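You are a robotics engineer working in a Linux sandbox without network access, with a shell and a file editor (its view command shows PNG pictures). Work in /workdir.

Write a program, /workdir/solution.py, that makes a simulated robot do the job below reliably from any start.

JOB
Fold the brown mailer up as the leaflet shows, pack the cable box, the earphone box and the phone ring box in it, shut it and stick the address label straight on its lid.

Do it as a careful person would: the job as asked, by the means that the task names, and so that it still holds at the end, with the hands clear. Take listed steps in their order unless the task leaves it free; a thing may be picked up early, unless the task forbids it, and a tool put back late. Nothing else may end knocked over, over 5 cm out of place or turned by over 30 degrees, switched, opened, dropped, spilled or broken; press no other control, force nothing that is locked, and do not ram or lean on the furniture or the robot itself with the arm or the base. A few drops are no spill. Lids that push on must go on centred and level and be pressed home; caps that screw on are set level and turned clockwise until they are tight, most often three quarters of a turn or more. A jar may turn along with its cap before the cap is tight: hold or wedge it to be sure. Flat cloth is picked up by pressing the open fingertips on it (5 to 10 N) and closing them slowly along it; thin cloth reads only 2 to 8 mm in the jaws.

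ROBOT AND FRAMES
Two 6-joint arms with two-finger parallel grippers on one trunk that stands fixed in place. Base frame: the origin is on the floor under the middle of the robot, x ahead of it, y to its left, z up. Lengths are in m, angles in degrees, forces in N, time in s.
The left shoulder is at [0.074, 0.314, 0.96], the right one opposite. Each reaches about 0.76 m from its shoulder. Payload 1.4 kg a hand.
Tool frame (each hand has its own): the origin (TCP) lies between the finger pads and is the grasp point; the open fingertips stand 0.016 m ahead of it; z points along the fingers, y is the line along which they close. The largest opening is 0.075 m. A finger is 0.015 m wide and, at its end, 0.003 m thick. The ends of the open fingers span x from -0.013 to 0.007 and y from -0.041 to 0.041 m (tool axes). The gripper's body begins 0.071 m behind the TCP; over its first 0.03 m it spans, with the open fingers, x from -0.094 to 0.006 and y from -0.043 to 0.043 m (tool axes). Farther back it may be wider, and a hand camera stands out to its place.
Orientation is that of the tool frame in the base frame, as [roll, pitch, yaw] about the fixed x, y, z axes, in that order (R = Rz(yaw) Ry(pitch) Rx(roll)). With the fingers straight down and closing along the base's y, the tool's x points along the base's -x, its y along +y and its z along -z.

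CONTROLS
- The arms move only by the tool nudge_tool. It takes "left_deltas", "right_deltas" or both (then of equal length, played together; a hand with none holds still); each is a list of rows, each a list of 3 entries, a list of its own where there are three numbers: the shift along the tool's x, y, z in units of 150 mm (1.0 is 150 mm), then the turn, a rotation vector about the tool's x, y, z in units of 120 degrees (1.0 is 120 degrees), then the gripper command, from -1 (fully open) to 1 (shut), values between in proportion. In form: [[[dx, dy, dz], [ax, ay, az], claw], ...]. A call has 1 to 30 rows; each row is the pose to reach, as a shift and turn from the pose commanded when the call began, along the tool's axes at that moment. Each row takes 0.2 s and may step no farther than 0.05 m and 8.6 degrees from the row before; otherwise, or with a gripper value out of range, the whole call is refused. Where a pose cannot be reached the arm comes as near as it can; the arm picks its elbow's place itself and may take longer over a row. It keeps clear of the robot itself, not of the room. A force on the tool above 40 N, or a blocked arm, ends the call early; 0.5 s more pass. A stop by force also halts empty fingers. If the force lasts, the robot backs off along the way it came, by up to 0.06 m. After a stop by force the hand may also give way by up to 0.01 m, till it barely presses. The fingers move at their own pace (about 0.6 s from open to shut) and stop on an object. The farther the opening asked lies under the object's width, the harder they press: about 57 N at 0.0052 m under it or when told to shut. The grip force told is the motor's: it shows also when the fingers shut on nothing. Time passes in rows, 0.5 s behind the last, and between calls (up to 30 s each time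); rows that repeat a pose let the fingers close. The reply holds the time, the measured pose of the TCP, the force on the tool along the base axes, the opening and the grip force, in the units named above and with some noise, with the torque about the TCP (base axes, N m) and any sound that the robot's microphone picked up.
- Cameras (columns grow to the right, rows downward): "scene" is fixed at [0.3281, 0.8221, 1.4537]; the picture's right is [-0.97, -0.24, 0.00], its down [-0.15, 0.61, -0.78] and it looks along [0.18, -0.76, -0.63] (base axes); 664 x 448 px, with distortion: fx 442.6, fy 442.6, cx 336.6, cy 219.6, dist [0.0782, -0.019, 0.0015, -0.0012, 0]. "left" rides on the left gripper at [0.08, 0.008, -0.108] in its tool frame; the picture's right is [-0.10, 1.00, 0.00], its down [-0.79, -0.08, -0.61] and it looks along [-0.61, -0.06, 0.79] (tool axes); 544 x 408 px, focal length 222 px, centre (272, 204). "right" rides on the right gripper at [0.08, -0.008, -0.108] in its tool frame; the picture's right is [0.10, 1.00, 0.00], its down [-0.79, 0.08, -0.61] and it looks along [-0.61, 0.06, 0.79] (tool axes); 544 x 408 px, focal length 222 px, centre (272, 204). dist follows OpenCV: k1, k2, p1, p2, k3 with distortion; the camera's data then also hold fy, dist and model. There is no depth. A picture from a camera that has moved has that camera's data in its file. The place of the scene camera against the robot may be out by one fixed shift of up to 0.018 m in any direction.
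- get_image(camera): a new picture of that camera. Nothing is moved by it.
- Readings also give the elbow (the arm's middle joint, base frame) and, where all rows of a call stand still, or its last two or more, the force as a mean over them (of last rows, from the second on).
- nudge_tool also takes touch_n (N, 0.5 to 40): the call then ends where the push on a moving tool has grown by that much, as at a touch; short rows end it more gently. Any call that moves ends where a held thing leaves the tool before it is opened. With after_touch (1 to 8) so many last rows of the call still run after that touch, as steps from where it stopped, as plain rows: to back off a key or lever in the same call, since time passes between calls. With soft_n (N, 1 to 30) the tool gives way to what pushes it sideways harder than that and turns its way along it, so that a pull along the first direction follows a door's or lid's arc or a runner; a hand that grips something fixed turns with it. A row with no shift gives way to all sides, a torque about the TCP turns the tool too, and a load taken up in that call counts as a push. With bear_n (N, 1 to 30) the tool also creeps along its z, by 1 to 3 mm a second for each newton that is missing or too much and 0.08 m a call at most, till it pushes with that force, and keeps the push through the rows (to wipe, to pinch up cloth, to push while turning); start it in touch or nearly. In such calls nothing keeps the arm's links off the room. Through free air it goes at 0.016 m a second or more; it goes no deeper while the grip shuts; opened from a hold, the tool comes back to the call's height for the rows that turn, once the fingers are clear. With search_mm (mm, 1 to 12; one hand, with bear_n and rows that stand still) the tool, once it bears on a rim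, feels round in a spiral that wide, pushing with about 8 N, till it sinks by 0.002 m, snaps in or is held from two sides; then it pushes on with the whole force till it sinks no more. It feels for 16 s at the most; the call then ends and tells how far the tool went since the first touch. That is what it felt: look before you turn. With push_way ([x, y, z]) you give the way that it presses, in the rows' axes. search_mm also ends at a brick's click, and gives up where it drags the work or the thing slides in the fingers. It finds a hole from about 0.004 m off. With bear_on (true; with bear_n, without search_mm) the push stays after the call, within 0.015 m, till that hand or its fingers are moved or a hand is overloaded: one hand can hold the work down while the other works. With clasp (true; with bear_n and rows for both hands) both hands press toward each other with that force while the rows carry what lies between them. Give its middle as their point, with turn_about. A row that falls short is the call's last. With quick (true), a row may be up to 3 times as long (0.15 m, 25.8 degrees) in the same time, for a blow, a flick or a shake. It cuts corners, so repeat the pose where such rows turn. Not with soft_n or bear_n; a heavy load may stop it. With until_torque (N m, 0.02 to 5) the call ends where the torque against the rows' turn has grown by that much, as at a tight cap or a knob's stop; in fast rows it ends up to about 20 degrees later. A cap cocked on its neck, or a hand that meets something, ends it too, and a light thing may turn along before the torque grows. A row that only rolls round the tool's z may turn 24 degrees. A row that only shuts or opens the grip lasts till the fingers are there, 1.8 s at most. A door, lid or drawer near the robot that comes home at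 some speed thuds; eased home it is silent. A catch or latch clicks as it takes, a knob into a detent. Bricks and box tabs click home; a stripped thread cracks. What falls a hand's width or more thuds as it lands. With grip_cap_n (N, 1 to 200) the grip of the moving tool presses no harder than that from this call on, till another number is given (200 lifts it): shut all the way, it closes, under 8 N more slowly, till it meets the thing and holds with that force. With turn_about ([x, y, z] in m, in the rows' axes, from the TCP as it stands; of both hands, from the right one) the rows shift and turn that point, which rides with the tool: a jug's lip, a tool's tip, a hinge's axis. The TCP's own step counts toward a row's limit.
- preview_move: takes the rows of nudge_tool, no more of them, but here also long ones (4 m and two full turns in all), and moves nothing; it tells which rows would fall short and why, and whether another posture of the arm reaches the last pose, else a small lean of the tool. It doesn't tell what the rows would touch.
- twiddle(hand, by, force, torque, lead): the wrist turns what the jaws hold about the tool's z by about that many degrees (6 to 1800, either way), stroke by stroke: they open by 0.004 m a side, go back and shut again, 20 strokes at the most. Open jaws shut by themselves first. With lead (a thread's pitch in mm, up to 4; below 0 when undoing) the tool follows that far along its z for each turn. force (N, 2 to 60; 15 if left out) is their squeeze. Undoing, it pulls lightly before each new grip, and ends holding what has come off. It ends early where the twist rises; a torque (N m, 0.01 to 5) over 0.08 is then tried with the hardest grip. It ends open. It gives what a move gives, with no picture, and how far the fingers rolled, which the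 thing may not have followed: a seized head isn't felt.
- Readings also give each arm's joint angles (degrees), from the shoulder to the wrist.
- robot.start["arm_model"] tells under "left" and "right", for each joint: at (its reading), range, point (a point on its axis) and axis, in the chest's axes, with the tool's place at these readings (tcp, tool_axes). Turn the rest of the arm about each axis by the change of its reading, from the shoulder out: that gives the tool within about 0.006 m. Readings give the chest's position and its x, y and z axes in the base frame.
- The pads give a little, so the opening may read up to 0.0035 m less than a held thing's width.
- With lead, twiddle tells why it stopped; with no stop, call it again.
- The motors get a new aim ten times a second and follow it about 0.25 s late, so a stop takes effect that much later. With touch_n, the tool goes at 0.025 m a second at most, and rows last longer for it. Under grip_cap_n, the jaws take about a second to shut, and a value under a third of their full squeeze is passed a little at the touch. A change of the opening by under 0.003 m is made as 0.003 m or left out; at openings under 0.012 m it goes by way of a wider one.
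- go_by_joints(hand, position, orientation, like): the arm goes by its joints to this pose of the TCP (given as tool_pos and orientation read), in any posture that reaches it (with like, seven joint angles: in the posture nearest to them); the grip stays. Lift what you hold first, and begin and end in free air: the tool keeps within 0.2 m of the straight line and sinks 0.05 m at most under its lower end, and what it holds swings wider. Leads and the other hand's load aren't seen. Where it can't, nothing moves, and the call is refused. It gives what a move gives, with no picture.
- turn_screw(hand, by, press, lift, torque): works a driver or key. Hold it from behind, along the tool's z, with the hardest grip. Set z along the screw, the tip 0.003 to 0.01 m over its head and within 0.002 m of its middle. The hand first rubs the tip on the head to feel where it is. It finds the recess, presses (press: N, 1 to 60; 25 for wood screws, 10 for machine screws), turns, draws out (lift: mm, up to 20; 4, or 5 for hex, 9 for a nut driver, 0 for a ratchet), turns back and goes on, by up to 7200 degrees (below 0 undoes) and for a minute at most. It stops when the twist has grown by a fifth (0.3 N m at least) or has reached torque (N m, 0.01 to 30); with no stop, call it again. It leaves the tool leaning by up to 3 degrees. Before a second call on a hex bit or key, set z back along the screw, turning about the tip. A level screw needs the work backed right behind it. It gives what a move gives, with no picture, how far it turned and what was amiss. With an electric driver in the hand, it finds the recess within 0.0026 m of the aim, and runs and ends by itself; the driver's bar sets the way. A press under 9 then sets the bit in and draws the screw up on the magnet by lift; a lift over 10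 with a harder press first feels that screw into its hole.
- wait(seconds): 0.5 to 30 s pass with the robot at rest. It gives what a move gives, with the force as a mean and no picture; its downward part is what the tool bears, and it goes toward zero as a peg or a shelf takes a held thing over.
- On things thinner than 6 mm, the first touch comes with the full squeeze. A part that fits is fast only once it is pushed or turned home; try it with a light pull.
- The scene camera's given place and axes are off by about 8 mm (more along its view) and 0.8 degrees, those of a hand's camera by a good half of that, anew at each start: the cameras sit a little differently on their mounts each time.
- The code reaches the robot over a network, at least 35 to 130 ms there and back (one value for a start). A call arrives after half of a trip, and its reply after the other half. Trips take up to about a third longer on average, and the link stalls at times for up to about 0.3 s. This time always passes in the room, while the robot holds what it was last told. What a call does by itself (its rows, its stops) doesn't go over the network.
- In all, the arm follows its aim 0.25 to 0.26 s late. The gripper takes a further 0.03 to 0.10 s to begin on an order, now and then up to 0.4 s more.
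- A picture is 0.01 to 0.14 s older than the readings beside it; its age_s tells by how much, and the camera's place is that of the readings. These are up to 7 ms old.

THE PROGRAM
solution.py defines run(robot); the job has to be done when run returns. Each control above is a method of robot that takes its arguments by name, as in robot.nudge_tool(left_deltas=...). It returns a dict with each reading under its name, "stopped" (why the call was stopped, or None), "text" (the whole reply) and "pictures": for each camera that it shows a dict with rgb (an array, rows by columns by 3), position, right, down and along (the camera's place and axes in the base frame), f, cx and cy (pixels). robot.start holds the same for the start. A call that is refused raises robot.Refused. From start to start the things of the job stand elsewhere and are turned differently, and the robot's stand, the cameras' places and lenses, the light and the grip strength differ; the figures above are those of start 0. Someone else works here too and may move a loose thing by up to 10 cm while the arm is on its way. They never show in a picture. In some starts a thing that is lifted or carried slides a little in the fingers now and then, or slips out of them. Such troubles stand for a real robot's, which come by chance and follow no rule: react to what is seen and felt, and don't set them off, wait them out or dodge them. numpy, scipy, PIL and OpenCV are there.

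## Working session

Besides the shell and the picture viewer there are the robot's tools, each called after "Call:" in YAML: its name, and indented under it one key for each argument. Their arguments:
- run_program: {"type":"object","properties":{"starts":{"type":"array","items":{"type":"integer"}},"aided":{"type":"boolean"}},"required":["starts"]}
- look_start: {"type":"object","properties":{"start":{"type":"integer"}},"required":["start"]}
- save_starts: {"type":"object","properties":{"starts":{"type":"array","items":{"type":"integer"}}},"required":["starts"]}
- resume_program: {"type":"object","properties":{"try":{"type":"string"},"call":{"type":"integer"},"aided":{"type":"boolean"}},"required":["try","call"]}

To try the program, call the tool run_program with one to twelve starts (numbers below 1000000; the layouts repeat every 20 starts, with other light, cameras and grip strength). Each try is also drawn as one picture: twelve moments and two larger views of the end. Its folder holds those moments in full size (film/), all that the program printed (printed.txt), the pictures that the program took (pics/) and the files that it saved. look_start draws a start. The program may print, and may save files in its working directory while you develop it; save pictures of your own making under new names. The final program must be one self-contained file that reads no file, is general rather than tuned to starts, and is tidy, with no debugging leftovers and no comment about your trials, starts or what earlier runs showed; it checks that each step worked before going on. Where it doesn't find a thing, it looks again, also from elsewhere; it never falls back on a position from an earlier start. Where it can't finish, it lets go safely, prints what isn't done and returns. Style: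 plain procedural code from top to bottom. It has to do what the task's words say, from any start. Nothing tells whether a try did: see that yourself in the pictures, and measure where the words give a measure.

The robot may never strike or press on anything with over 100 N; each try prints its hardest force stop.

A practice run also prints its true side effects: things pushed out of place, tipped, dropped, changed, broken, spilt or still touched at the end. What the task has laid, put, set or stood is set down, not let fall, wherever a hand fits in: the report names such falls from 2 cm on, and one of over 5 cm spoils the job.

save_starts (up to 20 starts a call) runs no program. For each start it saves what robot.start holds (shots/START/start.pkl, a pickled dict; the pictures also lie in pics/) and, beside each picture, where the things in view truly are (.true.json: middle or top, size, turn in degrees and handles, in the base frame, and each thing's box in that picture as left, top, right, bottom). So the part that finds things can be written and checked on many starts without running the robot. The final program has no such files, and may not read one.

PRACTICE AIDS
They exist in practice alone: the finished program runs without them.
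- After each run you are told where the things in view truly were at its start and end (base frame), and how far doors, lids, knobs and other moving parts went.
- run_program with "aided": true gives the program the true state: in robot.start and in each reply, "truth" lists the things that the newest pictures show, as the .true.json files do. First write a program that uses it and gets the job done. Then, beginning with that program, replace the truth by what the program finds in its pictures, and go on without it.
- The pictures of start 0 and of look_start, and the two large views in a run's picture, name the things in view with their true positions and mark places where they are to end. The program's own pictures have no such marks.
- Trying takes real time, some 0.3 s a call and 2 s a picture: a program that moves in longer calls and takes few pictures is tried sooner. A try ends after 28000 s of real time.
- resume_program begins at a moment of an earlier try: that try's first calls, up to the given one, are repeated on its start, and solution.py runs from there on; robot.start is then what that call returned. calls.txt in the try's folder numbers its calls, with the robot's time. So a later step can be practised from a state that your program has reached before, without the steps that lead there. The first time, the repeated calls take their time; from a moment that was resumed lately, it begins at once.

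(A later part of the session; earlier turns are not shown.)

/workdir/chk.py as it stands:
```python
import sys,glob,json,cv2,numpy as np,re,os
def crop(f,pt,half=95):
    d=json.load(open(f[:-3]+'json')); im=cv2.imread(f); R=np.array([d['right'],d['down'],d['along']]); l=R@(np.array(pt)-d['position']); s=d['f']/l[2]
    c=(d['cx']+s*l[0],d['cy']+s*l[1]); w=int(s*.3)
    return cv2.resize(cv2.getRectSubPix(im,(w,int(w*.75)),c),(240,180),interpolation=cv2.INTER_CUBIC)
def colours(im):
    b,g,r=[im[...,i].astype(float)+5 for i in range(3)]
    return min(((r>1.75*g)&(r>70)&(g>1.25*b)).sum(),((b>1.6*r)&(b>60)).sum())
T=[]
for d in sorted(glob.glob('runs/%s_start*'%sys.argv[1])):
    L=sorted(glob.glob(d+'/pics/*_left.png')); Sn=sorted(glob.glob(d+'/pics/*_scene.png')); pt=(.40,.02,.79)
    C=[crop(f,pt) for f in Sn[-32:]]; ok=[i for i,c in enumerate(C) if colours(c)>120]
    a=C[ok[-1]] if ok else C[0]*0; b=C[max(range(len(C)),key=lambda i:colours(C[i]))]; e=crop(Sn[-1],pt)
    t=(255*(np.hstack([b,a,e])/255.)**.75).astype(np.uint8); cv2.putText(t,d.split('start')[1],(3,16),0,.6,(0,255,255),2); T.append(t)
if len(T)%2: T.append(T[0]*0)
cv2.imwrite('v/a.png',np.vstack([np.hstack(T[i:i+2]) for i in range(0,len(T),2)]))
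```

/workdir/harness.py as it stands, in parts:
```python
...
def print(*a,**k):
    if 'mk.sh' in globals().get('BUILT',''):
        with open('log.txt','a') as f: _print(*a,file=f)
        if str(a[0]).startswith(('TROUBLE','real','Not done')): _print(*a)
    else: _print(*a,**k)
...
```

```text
truly, at the end (base frame, m): brown mailer middle [0.404, 0.032, 0.751], turned -105.0 degrees; address label middle [0.404, 0.017, 0.809], turned -104.0 degrees; label feeder middle [0.405, -0.365, 0.787], turned -90.0 degrees; picking tray middle [0.397, 0.305, 0.757], turned -76.0 degrees; brown mailer left wall top middle [0.427, 0.114, 0.81], turned to 82.8 degrees (shut 90.0, open 0.0); brown mailer left outer wall middle [0.428, 0.117, 0.781], turned to 89.6 degrees (shut 90.0, open 0.0); brown mailer left inner wall middle [0.426, 0.111, 0.782], turned to 96.4 degrees (shut 90.0, open 0.0); brown mailer left lid wing middle [0.424, 0.101, 0.787], turned to 103.3 degrees (shut 90.0, open 0.0); brown mailer front wall middle [0.354, 0.046, 0.78], turned to 89.3 degrees (shut 90.0, open 0.0); brown mailer right wall top middle [0.381, -0.05, 0.809], turned to 90.8 degrees (shut 90.0, open 0.0); brown mailer lid middle [0.404, 0.032, 0.807], turned to 91.5 degrees (shut 90.0, open 0.0); brown mailer right outer wall middle [0.38, -0.053, 0.781], turned to 89.5 degrees (shut 90.0, open 0.0); brown mailer right inner wall middle [0.382, -0.046, 0.781], turned to 88.4 degrees (shut 90.0, open 0.0); brown mailer back wall middle [0.453, 0.019, 0.781], turned to 91.2 degrees (shut 90.0, open 0.0); square parcel middle [0.666, 0.305, 0.77], turned -96.0 degrees
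truly, parts that move: brown mailer right back ear turns from 90 (shut) to 0 (open) degrees: 0 at the start, -77.9 to 172 on the way, 89.4 at the end; brown mailer back wall turns from 90 (shut) to 0 (open) degrees: -0 at the start, -0 to 162.3 on the way, 91.2 at the end; brown mailer right outer wall turns from 90 (shut) to 0 (open) degrees: -0 at the start, -0 to 90.8 on the way, 89.5 at the end; brown mailer right lid wing turns from 90 (shut) to 0 (open) degrees: 0 at the start, -6.7 to 172 on the way, 103.2 at the end; brown mailer right wall top turns from 90 (shut) to 0 (open) degrees: -0 at the start, -0.1 to 98.9 on the way, 90.8 at the end; brown mailer lid turns from 90 (shut) to 0 (open) degrees: -0 at the start, -1.9 to 91.5 on the way, 91.5 at the end; brown mailer right inner wall turns from 90 (shut) to 0 (open) degrees: -0 at the start, -0.1 to 109.3 on the way, 88.4 at the end; brown mailer left lid wing turns from 90 (shut) to 0 (open) degrees: 0 at the start, 0 to 172 on the way, 103.3 at the end
The mailer is folded, packed, shut and labelled.

start 915: the program ran to its end; ended at 916 s after 1012 calls; force stops 0; side effects: none; picture: runs/145_start915/film.png
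truly, at the start (base frame, m): brown mailer middle [0.249, -0.083, 0.751], turned -104.0 degrees; cable box middle [0.235, 0.235, 0.762], turned 80.0 degrees; brown mailer inside top [0.253, -0.084, 0.753], turned -104.0 degrees; earphone box middle [0.311, 0.217, 0.762], turned 72.0 degrees; phone ring box middle [0.386, 0.199, 0.762], turned 83.0 degrees; address label middle [0.361, -0.465, 0.825], turned -90.0 degrees; brown mailer left inner wall middle [0.291, 0.093, 0.751], turned to -0.0 degrees (shut 90.0, open 0.0); picking tray middle [0.311, 0.217, 0.757], turned 77.0 degrees; brown mailer left wall top middle [0.284, 0.063, 0.751], turned to -0.0 degrees (shut 90.0, open 0.0); brown mailer left outer wall middle [0.276, 0.031, 0.751], turned to -0.0 degrees (shut 90.0, open 0.0); brown mailer left back ear middle [0.351, 0.003, 0.751], turned to 0.0 degrees (shut 90.0, open 0.0); brown mailer left front ear middle [0.197, 0.04, 0.751], turned to -0.0 degrees (shut 90.0, open 0.0); brown mailer back wall middle [0.327, -0.102, 0.751], turned to -0.0 degrees (shut 90.0, open 0.0); brown mailer right back ear middle [0.3, -0.206, 0.751], turned to 0.0 degrees (shut 90.0, open 0.0); brown mailer right outer wall middle [0.221, -0.197, 0.751], turned to -0.0 degrees (shut 90.0, open 0.0); brown mailer lid middle [0.404, -0.121, 0.751], turned to -0.0 degrees (shut 90.0, open 0.0)
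truly, at the end (base frame, m): address label middle [0.415, 0.011, 0.809], turned -99.0 degrees; picking tray middle [0.311, 0.218, 0.757], turned 77.0 degrees; label feeder middle [0.405, -0.465, 0.787], turned -90.0 degrees; brown mailer left wall top middle [0.429, 0.11, 0.81], turned to 86.6 degrees (shut 90.0, open 0.0); brown mailer left outer wall middle [0.43, 0.114, 0.781], turned to 89.5 degrees (shut 90.0, open 0.0); brown mailer left inner wall middle [0.428, 0.107, 0.782], turned to 92.6 degrees (shut 90.0, open 0.0); brown mailer left lid wing middle [0.428, 0.097, 0.787], turned to 103.3 degrees (shut 90.0, open 0.0); brown mailer right wall top middle [0.398, -0.057, 0.809], turned to 92.2 degrees (shut 90.0, open 0.0); brown mailer right outer wall middle [0.397, -0.06, 0.781], turned to 89.5 degrees (shut 90.0, open 0.0); brown mailer front wall middle [0.363, 0.036, 0.78], turned to 89.3 degrees (shut 90.0, open 0.0); brown mailer right inner wall middle [0.399, -0.053, 0.781], turned to 87.0 degrees (shut 90.0, open 0.0); brown mailer lid middle [0.414, 0.026, 0.807], turned to 91.5 degrees (shut 90.0, open 0.0); brown mailer back wall middle [0.464, 0.017, 0.781], turned to 91.2 degrees (shut 90.0, open 0.0); small flat parcel middle [0.654, 0.401, 0.761], turned -109.0 degrees
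truly, parts that move: brown mailer left inner wall turns from 90 (shut) to 0 (open) degrees: -0 at the start, -0 to 107.6 on the way, 92.6 at the end; brown mailer left wall top turns from 90 (shut) to 0 (open) degrees: -0 at the start, -0.2 to 86.7 on the way, 86.6 at the end; brown mailer left outer wall turns from 90 (shut) to 0 (open) degrees: -0 at the start, -1.5 to 90.7 on the way, 89.5 at the end; brown mailer left back ear turns from 90 (shut) to 0 (open) degrees: 0 at the start, -44.6 to 172 on the way, 89.5 at the end; brown mailer left front ear turns from 90 (shut) to 0 (open) degrees: -0 at the start, -0 to 172 on the way, 89.4 at the end; brown mailer back wall turns from 90 (shut) to 0 (open) degrees: -0 at the start, -0 to 162.3 on the way, 91.2 at the end; brown mailer right back ear turns from 90 (shut) to 0 (open) degrees: 0 at the start, -77.9 to 172 on the way, 89.5 at the end; brown mailer right outer wall turns from 90 (shut) to 0 (open) degrees: -0 at the start, -0 to 90.8 on the way, 89.5 at the end
The mailer is folded, packed, shut and labelled.

start 917: the program ran to its end; ended at 956 s after 1029 calls; force stops 0; side effects: none; picture: runs/145_start917/film.png
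truly, at the start (base frame, m): brown mailer middle [0.415, 0.028, 0.751], turned -111.0 degrees; cable box middle [0.388, 0.335, 0.762], turned 126.0 degrees; brown mailer inside top [0.419, 0.027, 0.753], turned -111.0 degrees; earphone box middle [0.453, 0.378, 0.762], turned 118.0 degrees; phone ring box middle [0.519, 0.421, 0.762], turned 129.0 degrees; address label middle [0.461, -0.365, 0.825], turned -90.0 degrees; label feeder middle [0.505, -0.365, 0.787], turned -90.0 degrees; brown mailer right inner wall middle [0.35, -0.141, 0.751], turned to -0.0 degrees (shut 90.0, open 0.0); picking tray middle [0.453, 0.378, 0.757], turned 123.0 degrees; brown mailer right wall top middle [0.361, -0.112, 0.751], turned to -0.0 degrees (shut 90.0, open 0.0); brown mailer right outer wall middle [0.373, -0.081, 0.751], turned to -0.0 degrees (shut 90.0, open 0.0); brown mailer right back ear middle [0.45, -0.1, 0.751], turned to 0.0 degrees (shut 90.0, open 0.0); brown mailer right front ear middle [0.303, -0.044, 0.751], turned to -0.0 degrees (shut 90.0, open 0.0); brown mailer right lid wing middle [0.529, -0.121, 0.751], turned to 0.0 degrees (shut 90.0, open 0.0)
truly, at the end (base frame, m): address label middle [0.4, 0.013, 0.809], turned -105.0 degrees; picking tray middle [0.453, 0.378, 0.757], turned 123.0 degrees; label feeder middle [0.505, -0.365, 0.787], turned -90.0 degrees; brown mailer left wall top middle [0.422, 0.109, 0.81], turned to 82.1 degrees (shut 90.0, open 0.0); brown mailer left outer wall middle [0.423, 0.112, 0.781], turned to 89.6 degrees (shut 90.0, open 0.0); brown mailer left inner wall middle [0.422, 0.105, 0.782], turned to 97.1 degrees (shut 90.0, open 0.0); brown mailer left lid wing middle [0.42, 0.096, 0.787], turned to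 103.3 degrees (shut 90.0, open 0.0); brown mailer right wall top middle [0.381, -0.056, 0.81], turned to 90.4 degrees (shut 90.0, open 0.0); brown mailer right outer wall middle [0.38, -0.059, 0.781], turned to 89.5 degrees (shut 90.0, open 0.0); brown mailer right inner wall middle [0.382, -0.052, 0.781], turned to 88.9 degrees (shut 90.0, open 0.0); brown mailer front wall middle [0.352, 0.039, 0.78], turned to 89.3 degrees (shut 90.0, open 0.0); brown mailer lid middle [0.402, 0.026, 0.807], turned to 91.5 degrees (shut 90.0, open 0.0); brown mailer back wall middle [0.451, 0.014, 0.781], turned to 91.2 degrees (shut 90.0, open 0.0)
truly, parts that move: brown mailer right inner wall turns from 90 (shut) to 0 (open) degrees: -0 at the start, -0 to 110.2 on the way, 88.9 at the end; brown mailer right wall top turns from 90 (shut) to 0 (open) degrees: -0 at the start, -0 to 97.9 on the way, 90.4 at the end; brown mailer right outer wall turns from 90 (shut) to 0 (open) degrees: -0 at the start, -0 to 90.4 on the way, 89.5 at the end; brown mailer right back ear turns from 90 (shut) to 0 (open) degrees: 0 at the start, -77.1 to 172 on the way, 89.4 at the end; brown mailer right front ear turns from 90 (shut) to 0 (open) degrees: -0 at the start, -1 to 172 on the way, 89.4 at the end; brown mailer right lid wing turns from 90 (shut) to 0 (open) degrees: 0 at the start, -6.3 to 172 on the way, 103.2 at the end; brown mailer left front ear turns from 90 (shut) to 0 (open) degrees: -0 at the start, -0 to 172 on the way, 89.4 at the end; brown mailer left inner wall turns from 90 (shut) to 0 (open) degrees: -0 at the start, -0 to 109.3 on the way, 97.1 at the end
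The mailer is folded, packed, shut and labelled.

start 918: the program ran to its end; ended at 1330 s after 1625 calls; force stops 0; side effects: none; picture: runs/145_start918/film.png
truly, at the start (base frame, m): brown mailer middle [0.229, -0.068, 0.751], turned -92.0 degrees; cable box middle [0.383, 0.416, 0.762], turned 9.0 degrees; brown mailer inside top [0.233, -0.068, 0.753], turned -92.0 degrees; earphone box middle [0.391, 0.338, 0.762], turned 1.0 degrees; phone ring box middle [0.399, 0.26, 0.762], turned 12.0 degrees; address label middle [0.361, -0.365, 0.825], turned -90.0 degrees; brown mailer back wall middle [0.309, -0.07, 0.751], turned to -0.0 degrees (shut 90.0, open 0.0); brown mailer left back ear middle [0.31, 0.038, 0.751], turned to 0.0 degrees (shut 90.0, open 0.0); brown mailer left outer wall middle [0.232, 0.05, 0.751], turned to -0.0 degrees (shut 90.0, open 0.0); brown mailer lid middle [0.388, -0.072, 0.751], turned to -0.0 degrees (shut 90.0, open 0.0); brown mailer front wall middle [0.148, -0.065, 0.751], turned to -0.0 degrees (shut 90.0, open 0.0); brown mailer left wall top middle [0.233, 0.082, 0.751], turned to -0.0 degrees (shut 90.0, open 0.0); brown mailer left lid wing middle [0.391, 0.026, 0.751], turned to 0.0 degrees (shut 90.0, open 0.0); brown mailer right back ear middle [0.305, -0.177, 0.751], turned to 0.0 degrees (shut 90.0, open 0.0); brown mailer left front ear middle [0.152, 0.042, 0.751], turned to -0.0 degrees (shut 90.0, open 0.0); brown mailer right outer wall middle [0.225, -0.185, 0.751], turned to -0.0 degrees (shut 90.0, open 0.0)
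truly, at the end (base frame, m): address label middle [0.404, 0.032, 0.809], turned -87.0 degrees; label feeder middle [0.405, -0.365, 0.787], turned -90.0 degrees; picking tray middle [0.391, 0.338, 0.757], turned 6.0 degrees; brown mailer left wall top middle [0.397, 0.132, 0.809], turned to 93.8 degrees (shut 90.0, open 0.0); brown mailer left outer wall middle [0.397, 0.135, 0.781], turned to 89.5 degrees (shut 90.0, open 0.0); brown mailer left inner wall middle [0.398, 0.128, 0.781], turned to 85.4 degrees (shut 90.0, open 0.0); brown mailer left lid wing middle [0.399, 0.119, 0.787], turned to 103.3 degrees (shut 90.0, open 0.0); brown mailer right wall top middle [0.402, -0.038, 0.809], turned to 93.7 degrees (shut 90.0, open 0.0); brown mailer right outer wall middle [0.402, -0.042, 0.781], turned to 89.5 degrees (shut 90.0, open 0.0); brown mailer right inner wall middle [0.402, -0.034, 0.781], turned to 85.6 degrees (shut 90.0, open 0.0); brown mailer front wall middle [0.348, 0.046, 0.78], turned to 89.3 degrees (shut 90.0, open 0.0); brown mailer lid middle [0.4, 0.047, 0.807], turned to 91.5 degrees (shut 90.0, open 0.0); brown mailer back wall middle [0.451, 0.048, 0.781], turned to 91.2 degrees (shut 90.0, open 0.0)
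truly, parts that move: brown mailer back wall turns from 90 (shut) to 0 (open) degrees: -0 at the start, -0 to 161.7 on the way, 91.2 at the end; brown mailer left back ear turns from 90 (shut) to 0 (open) degrees: 0 at the start, -43.3 to 172 on the way, 89.5 at the end; brown mailer left outer wall turns from 90 (shut) to 0 (open) degrees: -0 at the start, -3.5 to 90.6 on the way, 89.5 at the end; brown mailer lid turns from 90 (shut) to 0 (open) degrees: -0 at the start, -1.9 to 91.5 on the way, 91.5 at the end; brown mailer front wall turns from 90 (shut) to 0 (open) degrees: -0 at the start, -0.5 to 97.8 on the way, 89.3 at the end; brown mailer left wall top turns from 90 (shut) to 0 (open) degrees: -0 at the start, -0.1 to 94.6 on the way, 93.8 at the end; brown mailer left lid wing turns from 90 (shut) to 0 (open) degrees: 0 at the start, 0 to 172 on the way, 103.3 at the end; brown mailer right back ear turns from 90 (shut) to 0 (open) degrees: 0 at the start, -75.8 to 172 on the way, 89.4 at the end
roll_side, try 1: a move was stopped: stopped in row 4 (left hand): the arm was blocked; the commanded pose is now the measured one.
roll_side, try 2: a move was stopped: stopped in row 4 (left hand): the arm was blocked; the commanded pose is now the measured one.
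The mailer is folded, packed, shut and labelled.
```

```bash
cd /workdir && cmp solution.py snap/final_g.py && cmp solution.py runs/145_start918/solution.py && echo same; python3 chk.py 145; cp v/a.png v/chk145.png; cat chk2.py; for s in 906 918; do cat runs/145_start$s/printed.txt | cut -c1-200; done
```

```text
same
import sys,glob,cv2,numpy as np,json,os
from importlib import import_module
def crop(f,pt):
    d=json.load(open(f[:-3]+'json')); im=cv2.imread(f); R=np.array([d['right'],d['down'],d['along']]); l=R@(np.array(pt)-d['position'])
    if l[2]<.05: return np.zeros((240,320,3),np.uint8)
    s=d['f']/l[2]; c=(d['cx']+s*l[0],d['cy']+s*l[1]); w=int(s*.3)
    if not(0<c[0]<im.shape[1] and 0<c[1]<im.shape[0]): return np.zeros((240,320,3),np.uint8)
    return cv2.resize(cv2.getRectSubPix(im,(w,int(w*.75)),c),(320,240),interpolation=cv2.INTER_CUBIC)
def colours(im):
    b,g,r=[im[...,i].astype(float)+5 for i in range(3)]
    return min(((r>1.75*g)&(r>70)&(g>1.25*b)).sum(),((b>1.6*r)&(b>60)).sum())
T=[]
for s in sys.argv[2:]:
    d='runs/%s_start%s'%(sys.argv[1],s); fs=sorted(glob.glob(d+'/pics/*.png'),key=lambda f:int(os.path.basename(f).split('_')[0]))[-75:]
    C=[crop(f,(.41,.03,.78)) for f in fs]; k=sorted(np.argsort([-colours(c) for c in C])[:4]); t=(255*(np.hstack([C[i] for i in k])/255.)**.75).astype(np.uint8); cv2.putText(t,s,(3,16),0,.6,(0,255,255),2); T.append(t)
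cv2.imwrite('v/b.png',np.vstack(T))
roll_side, try 1: a move was stopped: stopped in row 2 (right hand): the force on the tool passed its limit at 40 N (the readings are from after the stop); the commanded pose is now the measured one.
The mailer is folded, packed, shut and labelled.
roll_side, try 1: a move was stopped: stopped in row 4 (left hand): the arm was blocked; the commanded pose is now the measured one.
roll_side, try 2: a move was stopped: stopped in row 4 (left hand): the arm was blocked; the commanded pose is now the measured one.
The mailer is folded, packed, shut and labelled.
```

View /workdir/v/chk145.png

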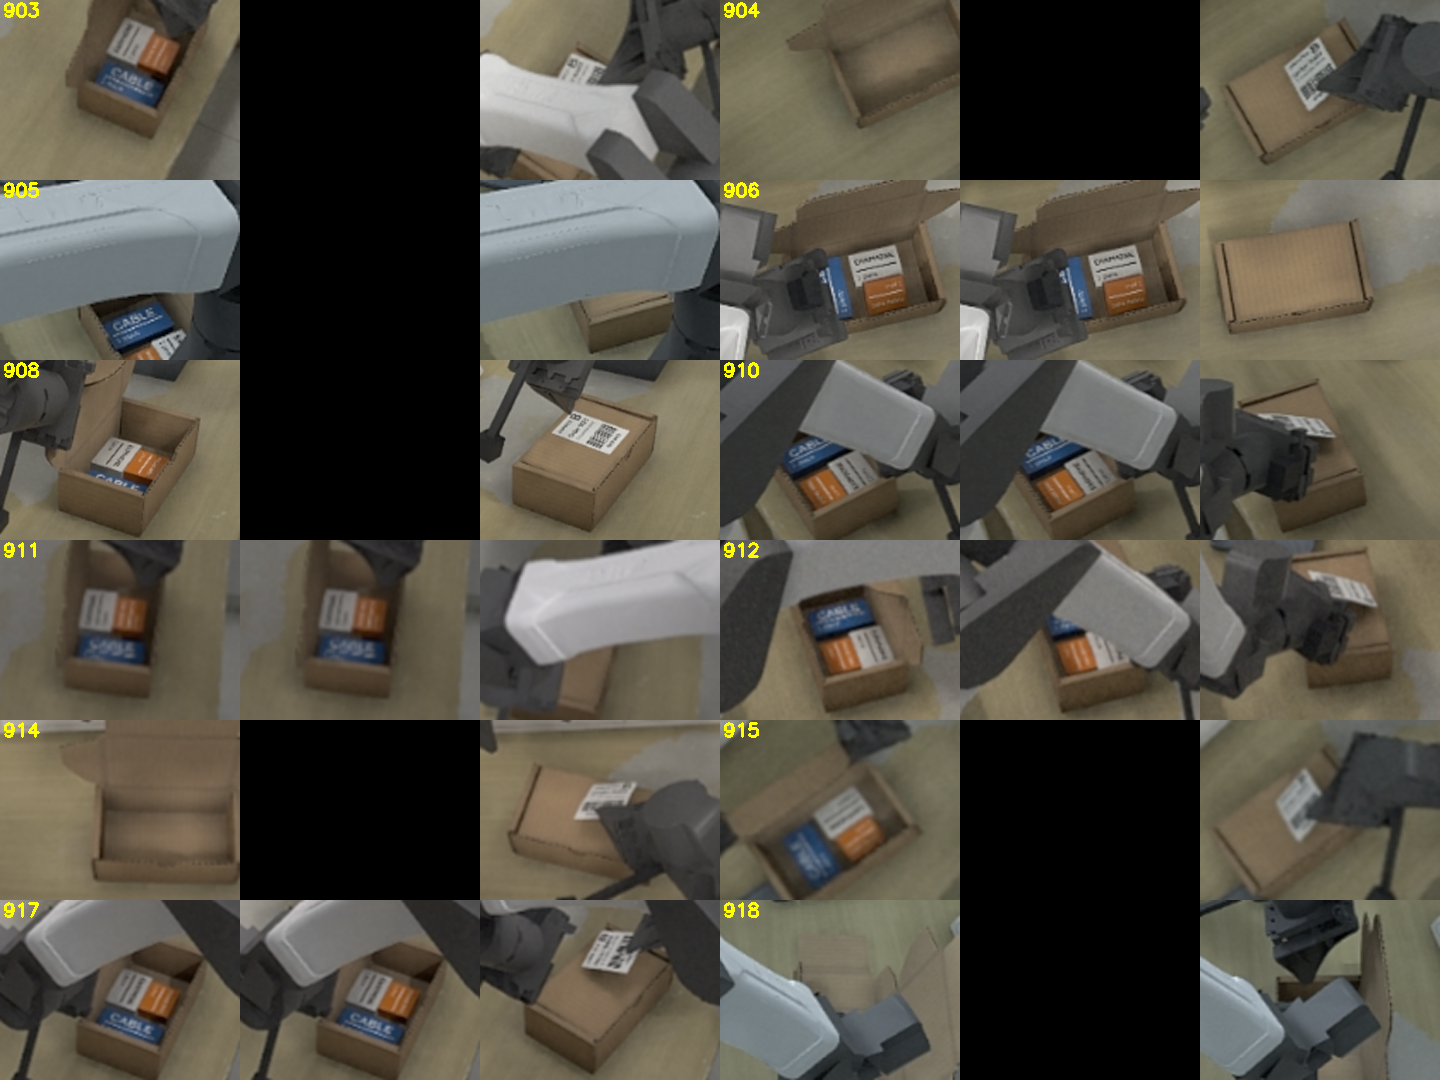

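View /workdir/runs/145_start918/film.png

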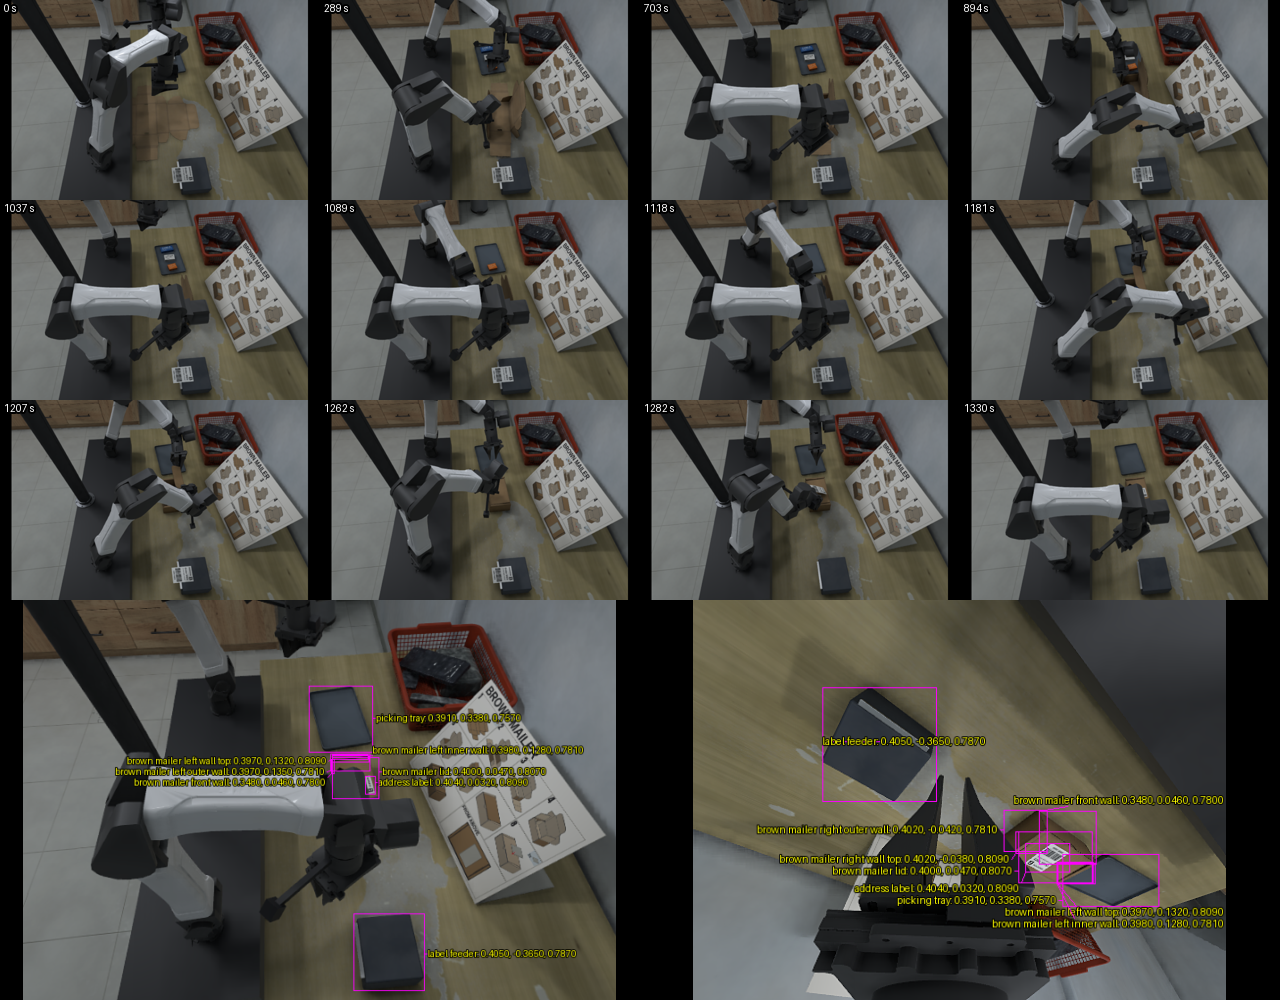

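```bash
cd /workdir && python3 chk2.py 145 904 914 918; for s in 904 914 918; do ls runs/145_start$s/pics/*.png | wc -l; ls runs/145_start$s/pics/*.png | sed 's/.*\///' | sort -n | tail -3 | tr '\n' ' '; grep -c get_image runs/145_start$s/calls.txt; done
python3 - <<'E'
import numpy as np
# start: left outer wall, right outer wall, lid middle, label middle, label turn
T={903:((413,136),(388,-40),(401,48),(401,30),-100),904:((410,132),(402,-45),(407,44),(410,27),-90),905:((419,117),(394,-58),(407,30),(411,15),-97),906:((420,142),(406,-35),(413,53),(415,39),-92),908:((425,136),(407,-40),(417,48),(418,31),-96),910:((405,138),(370,-35),(388,51),(390,39),-102),911:((419,139),(399,-37),(409,51),(410,35),-97),912:((429,131),(395,-43),(413,44),(416,32),-100),914:((428,117),(380,-53),(404,32),(404,17),-104),915:((430,114),(397,-60),(414,26),(415,11),-99),917:((423,112),(380,-59),(402,26),(400,13),-105),918:((397,135),(402,-42),(400,47),(404,32),-87)}
for s,(l,r,c,p,t) in T.items():
    d=np.subtract(r,l); yaw=np.degrees(np.arctan2(d[1],d[0])); u=d/np.hypot(*d); o=np.subtract(p,c)
    print(s,'skew %.1f'%(t-yaw),'offset %.0f %.0f'%(o@u,o@[-u[1],u[0]]))
E
```

```text
226
1017_left.png 1018_right.png 1019_scene.png 223
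220
1016_left.png 1017_right.png 1018_scene.png 217
292
1652_left.png 1653_right.png 1654_scene.png 289
903 skew -1.9 offset 18 3
904 skew 2.6 offset 17 4
905 skew 1.1 offset 14 6
906 skew 2.5 offset 14 3
908 skew -0.2 offset 17 3
910 skew -0.6 offset 11 4
911 skew -0.5 offset 16 3
912 skew 1.1 offset 11 5
914 skew 1.8 offset 14 4
915 skew 1.7 offset 15 4
917 skew -0.9 offset 13 1
918 skew 1.4 offset 15 4
```

View /workdir/v/b.png

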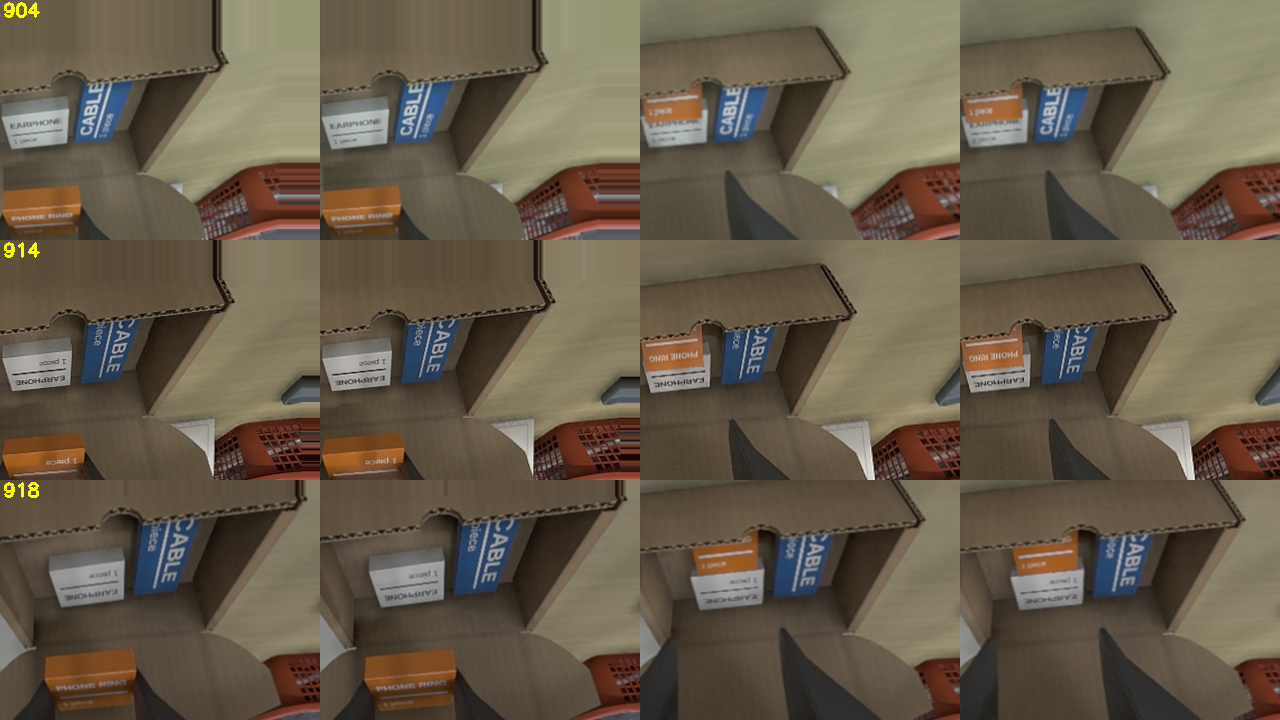

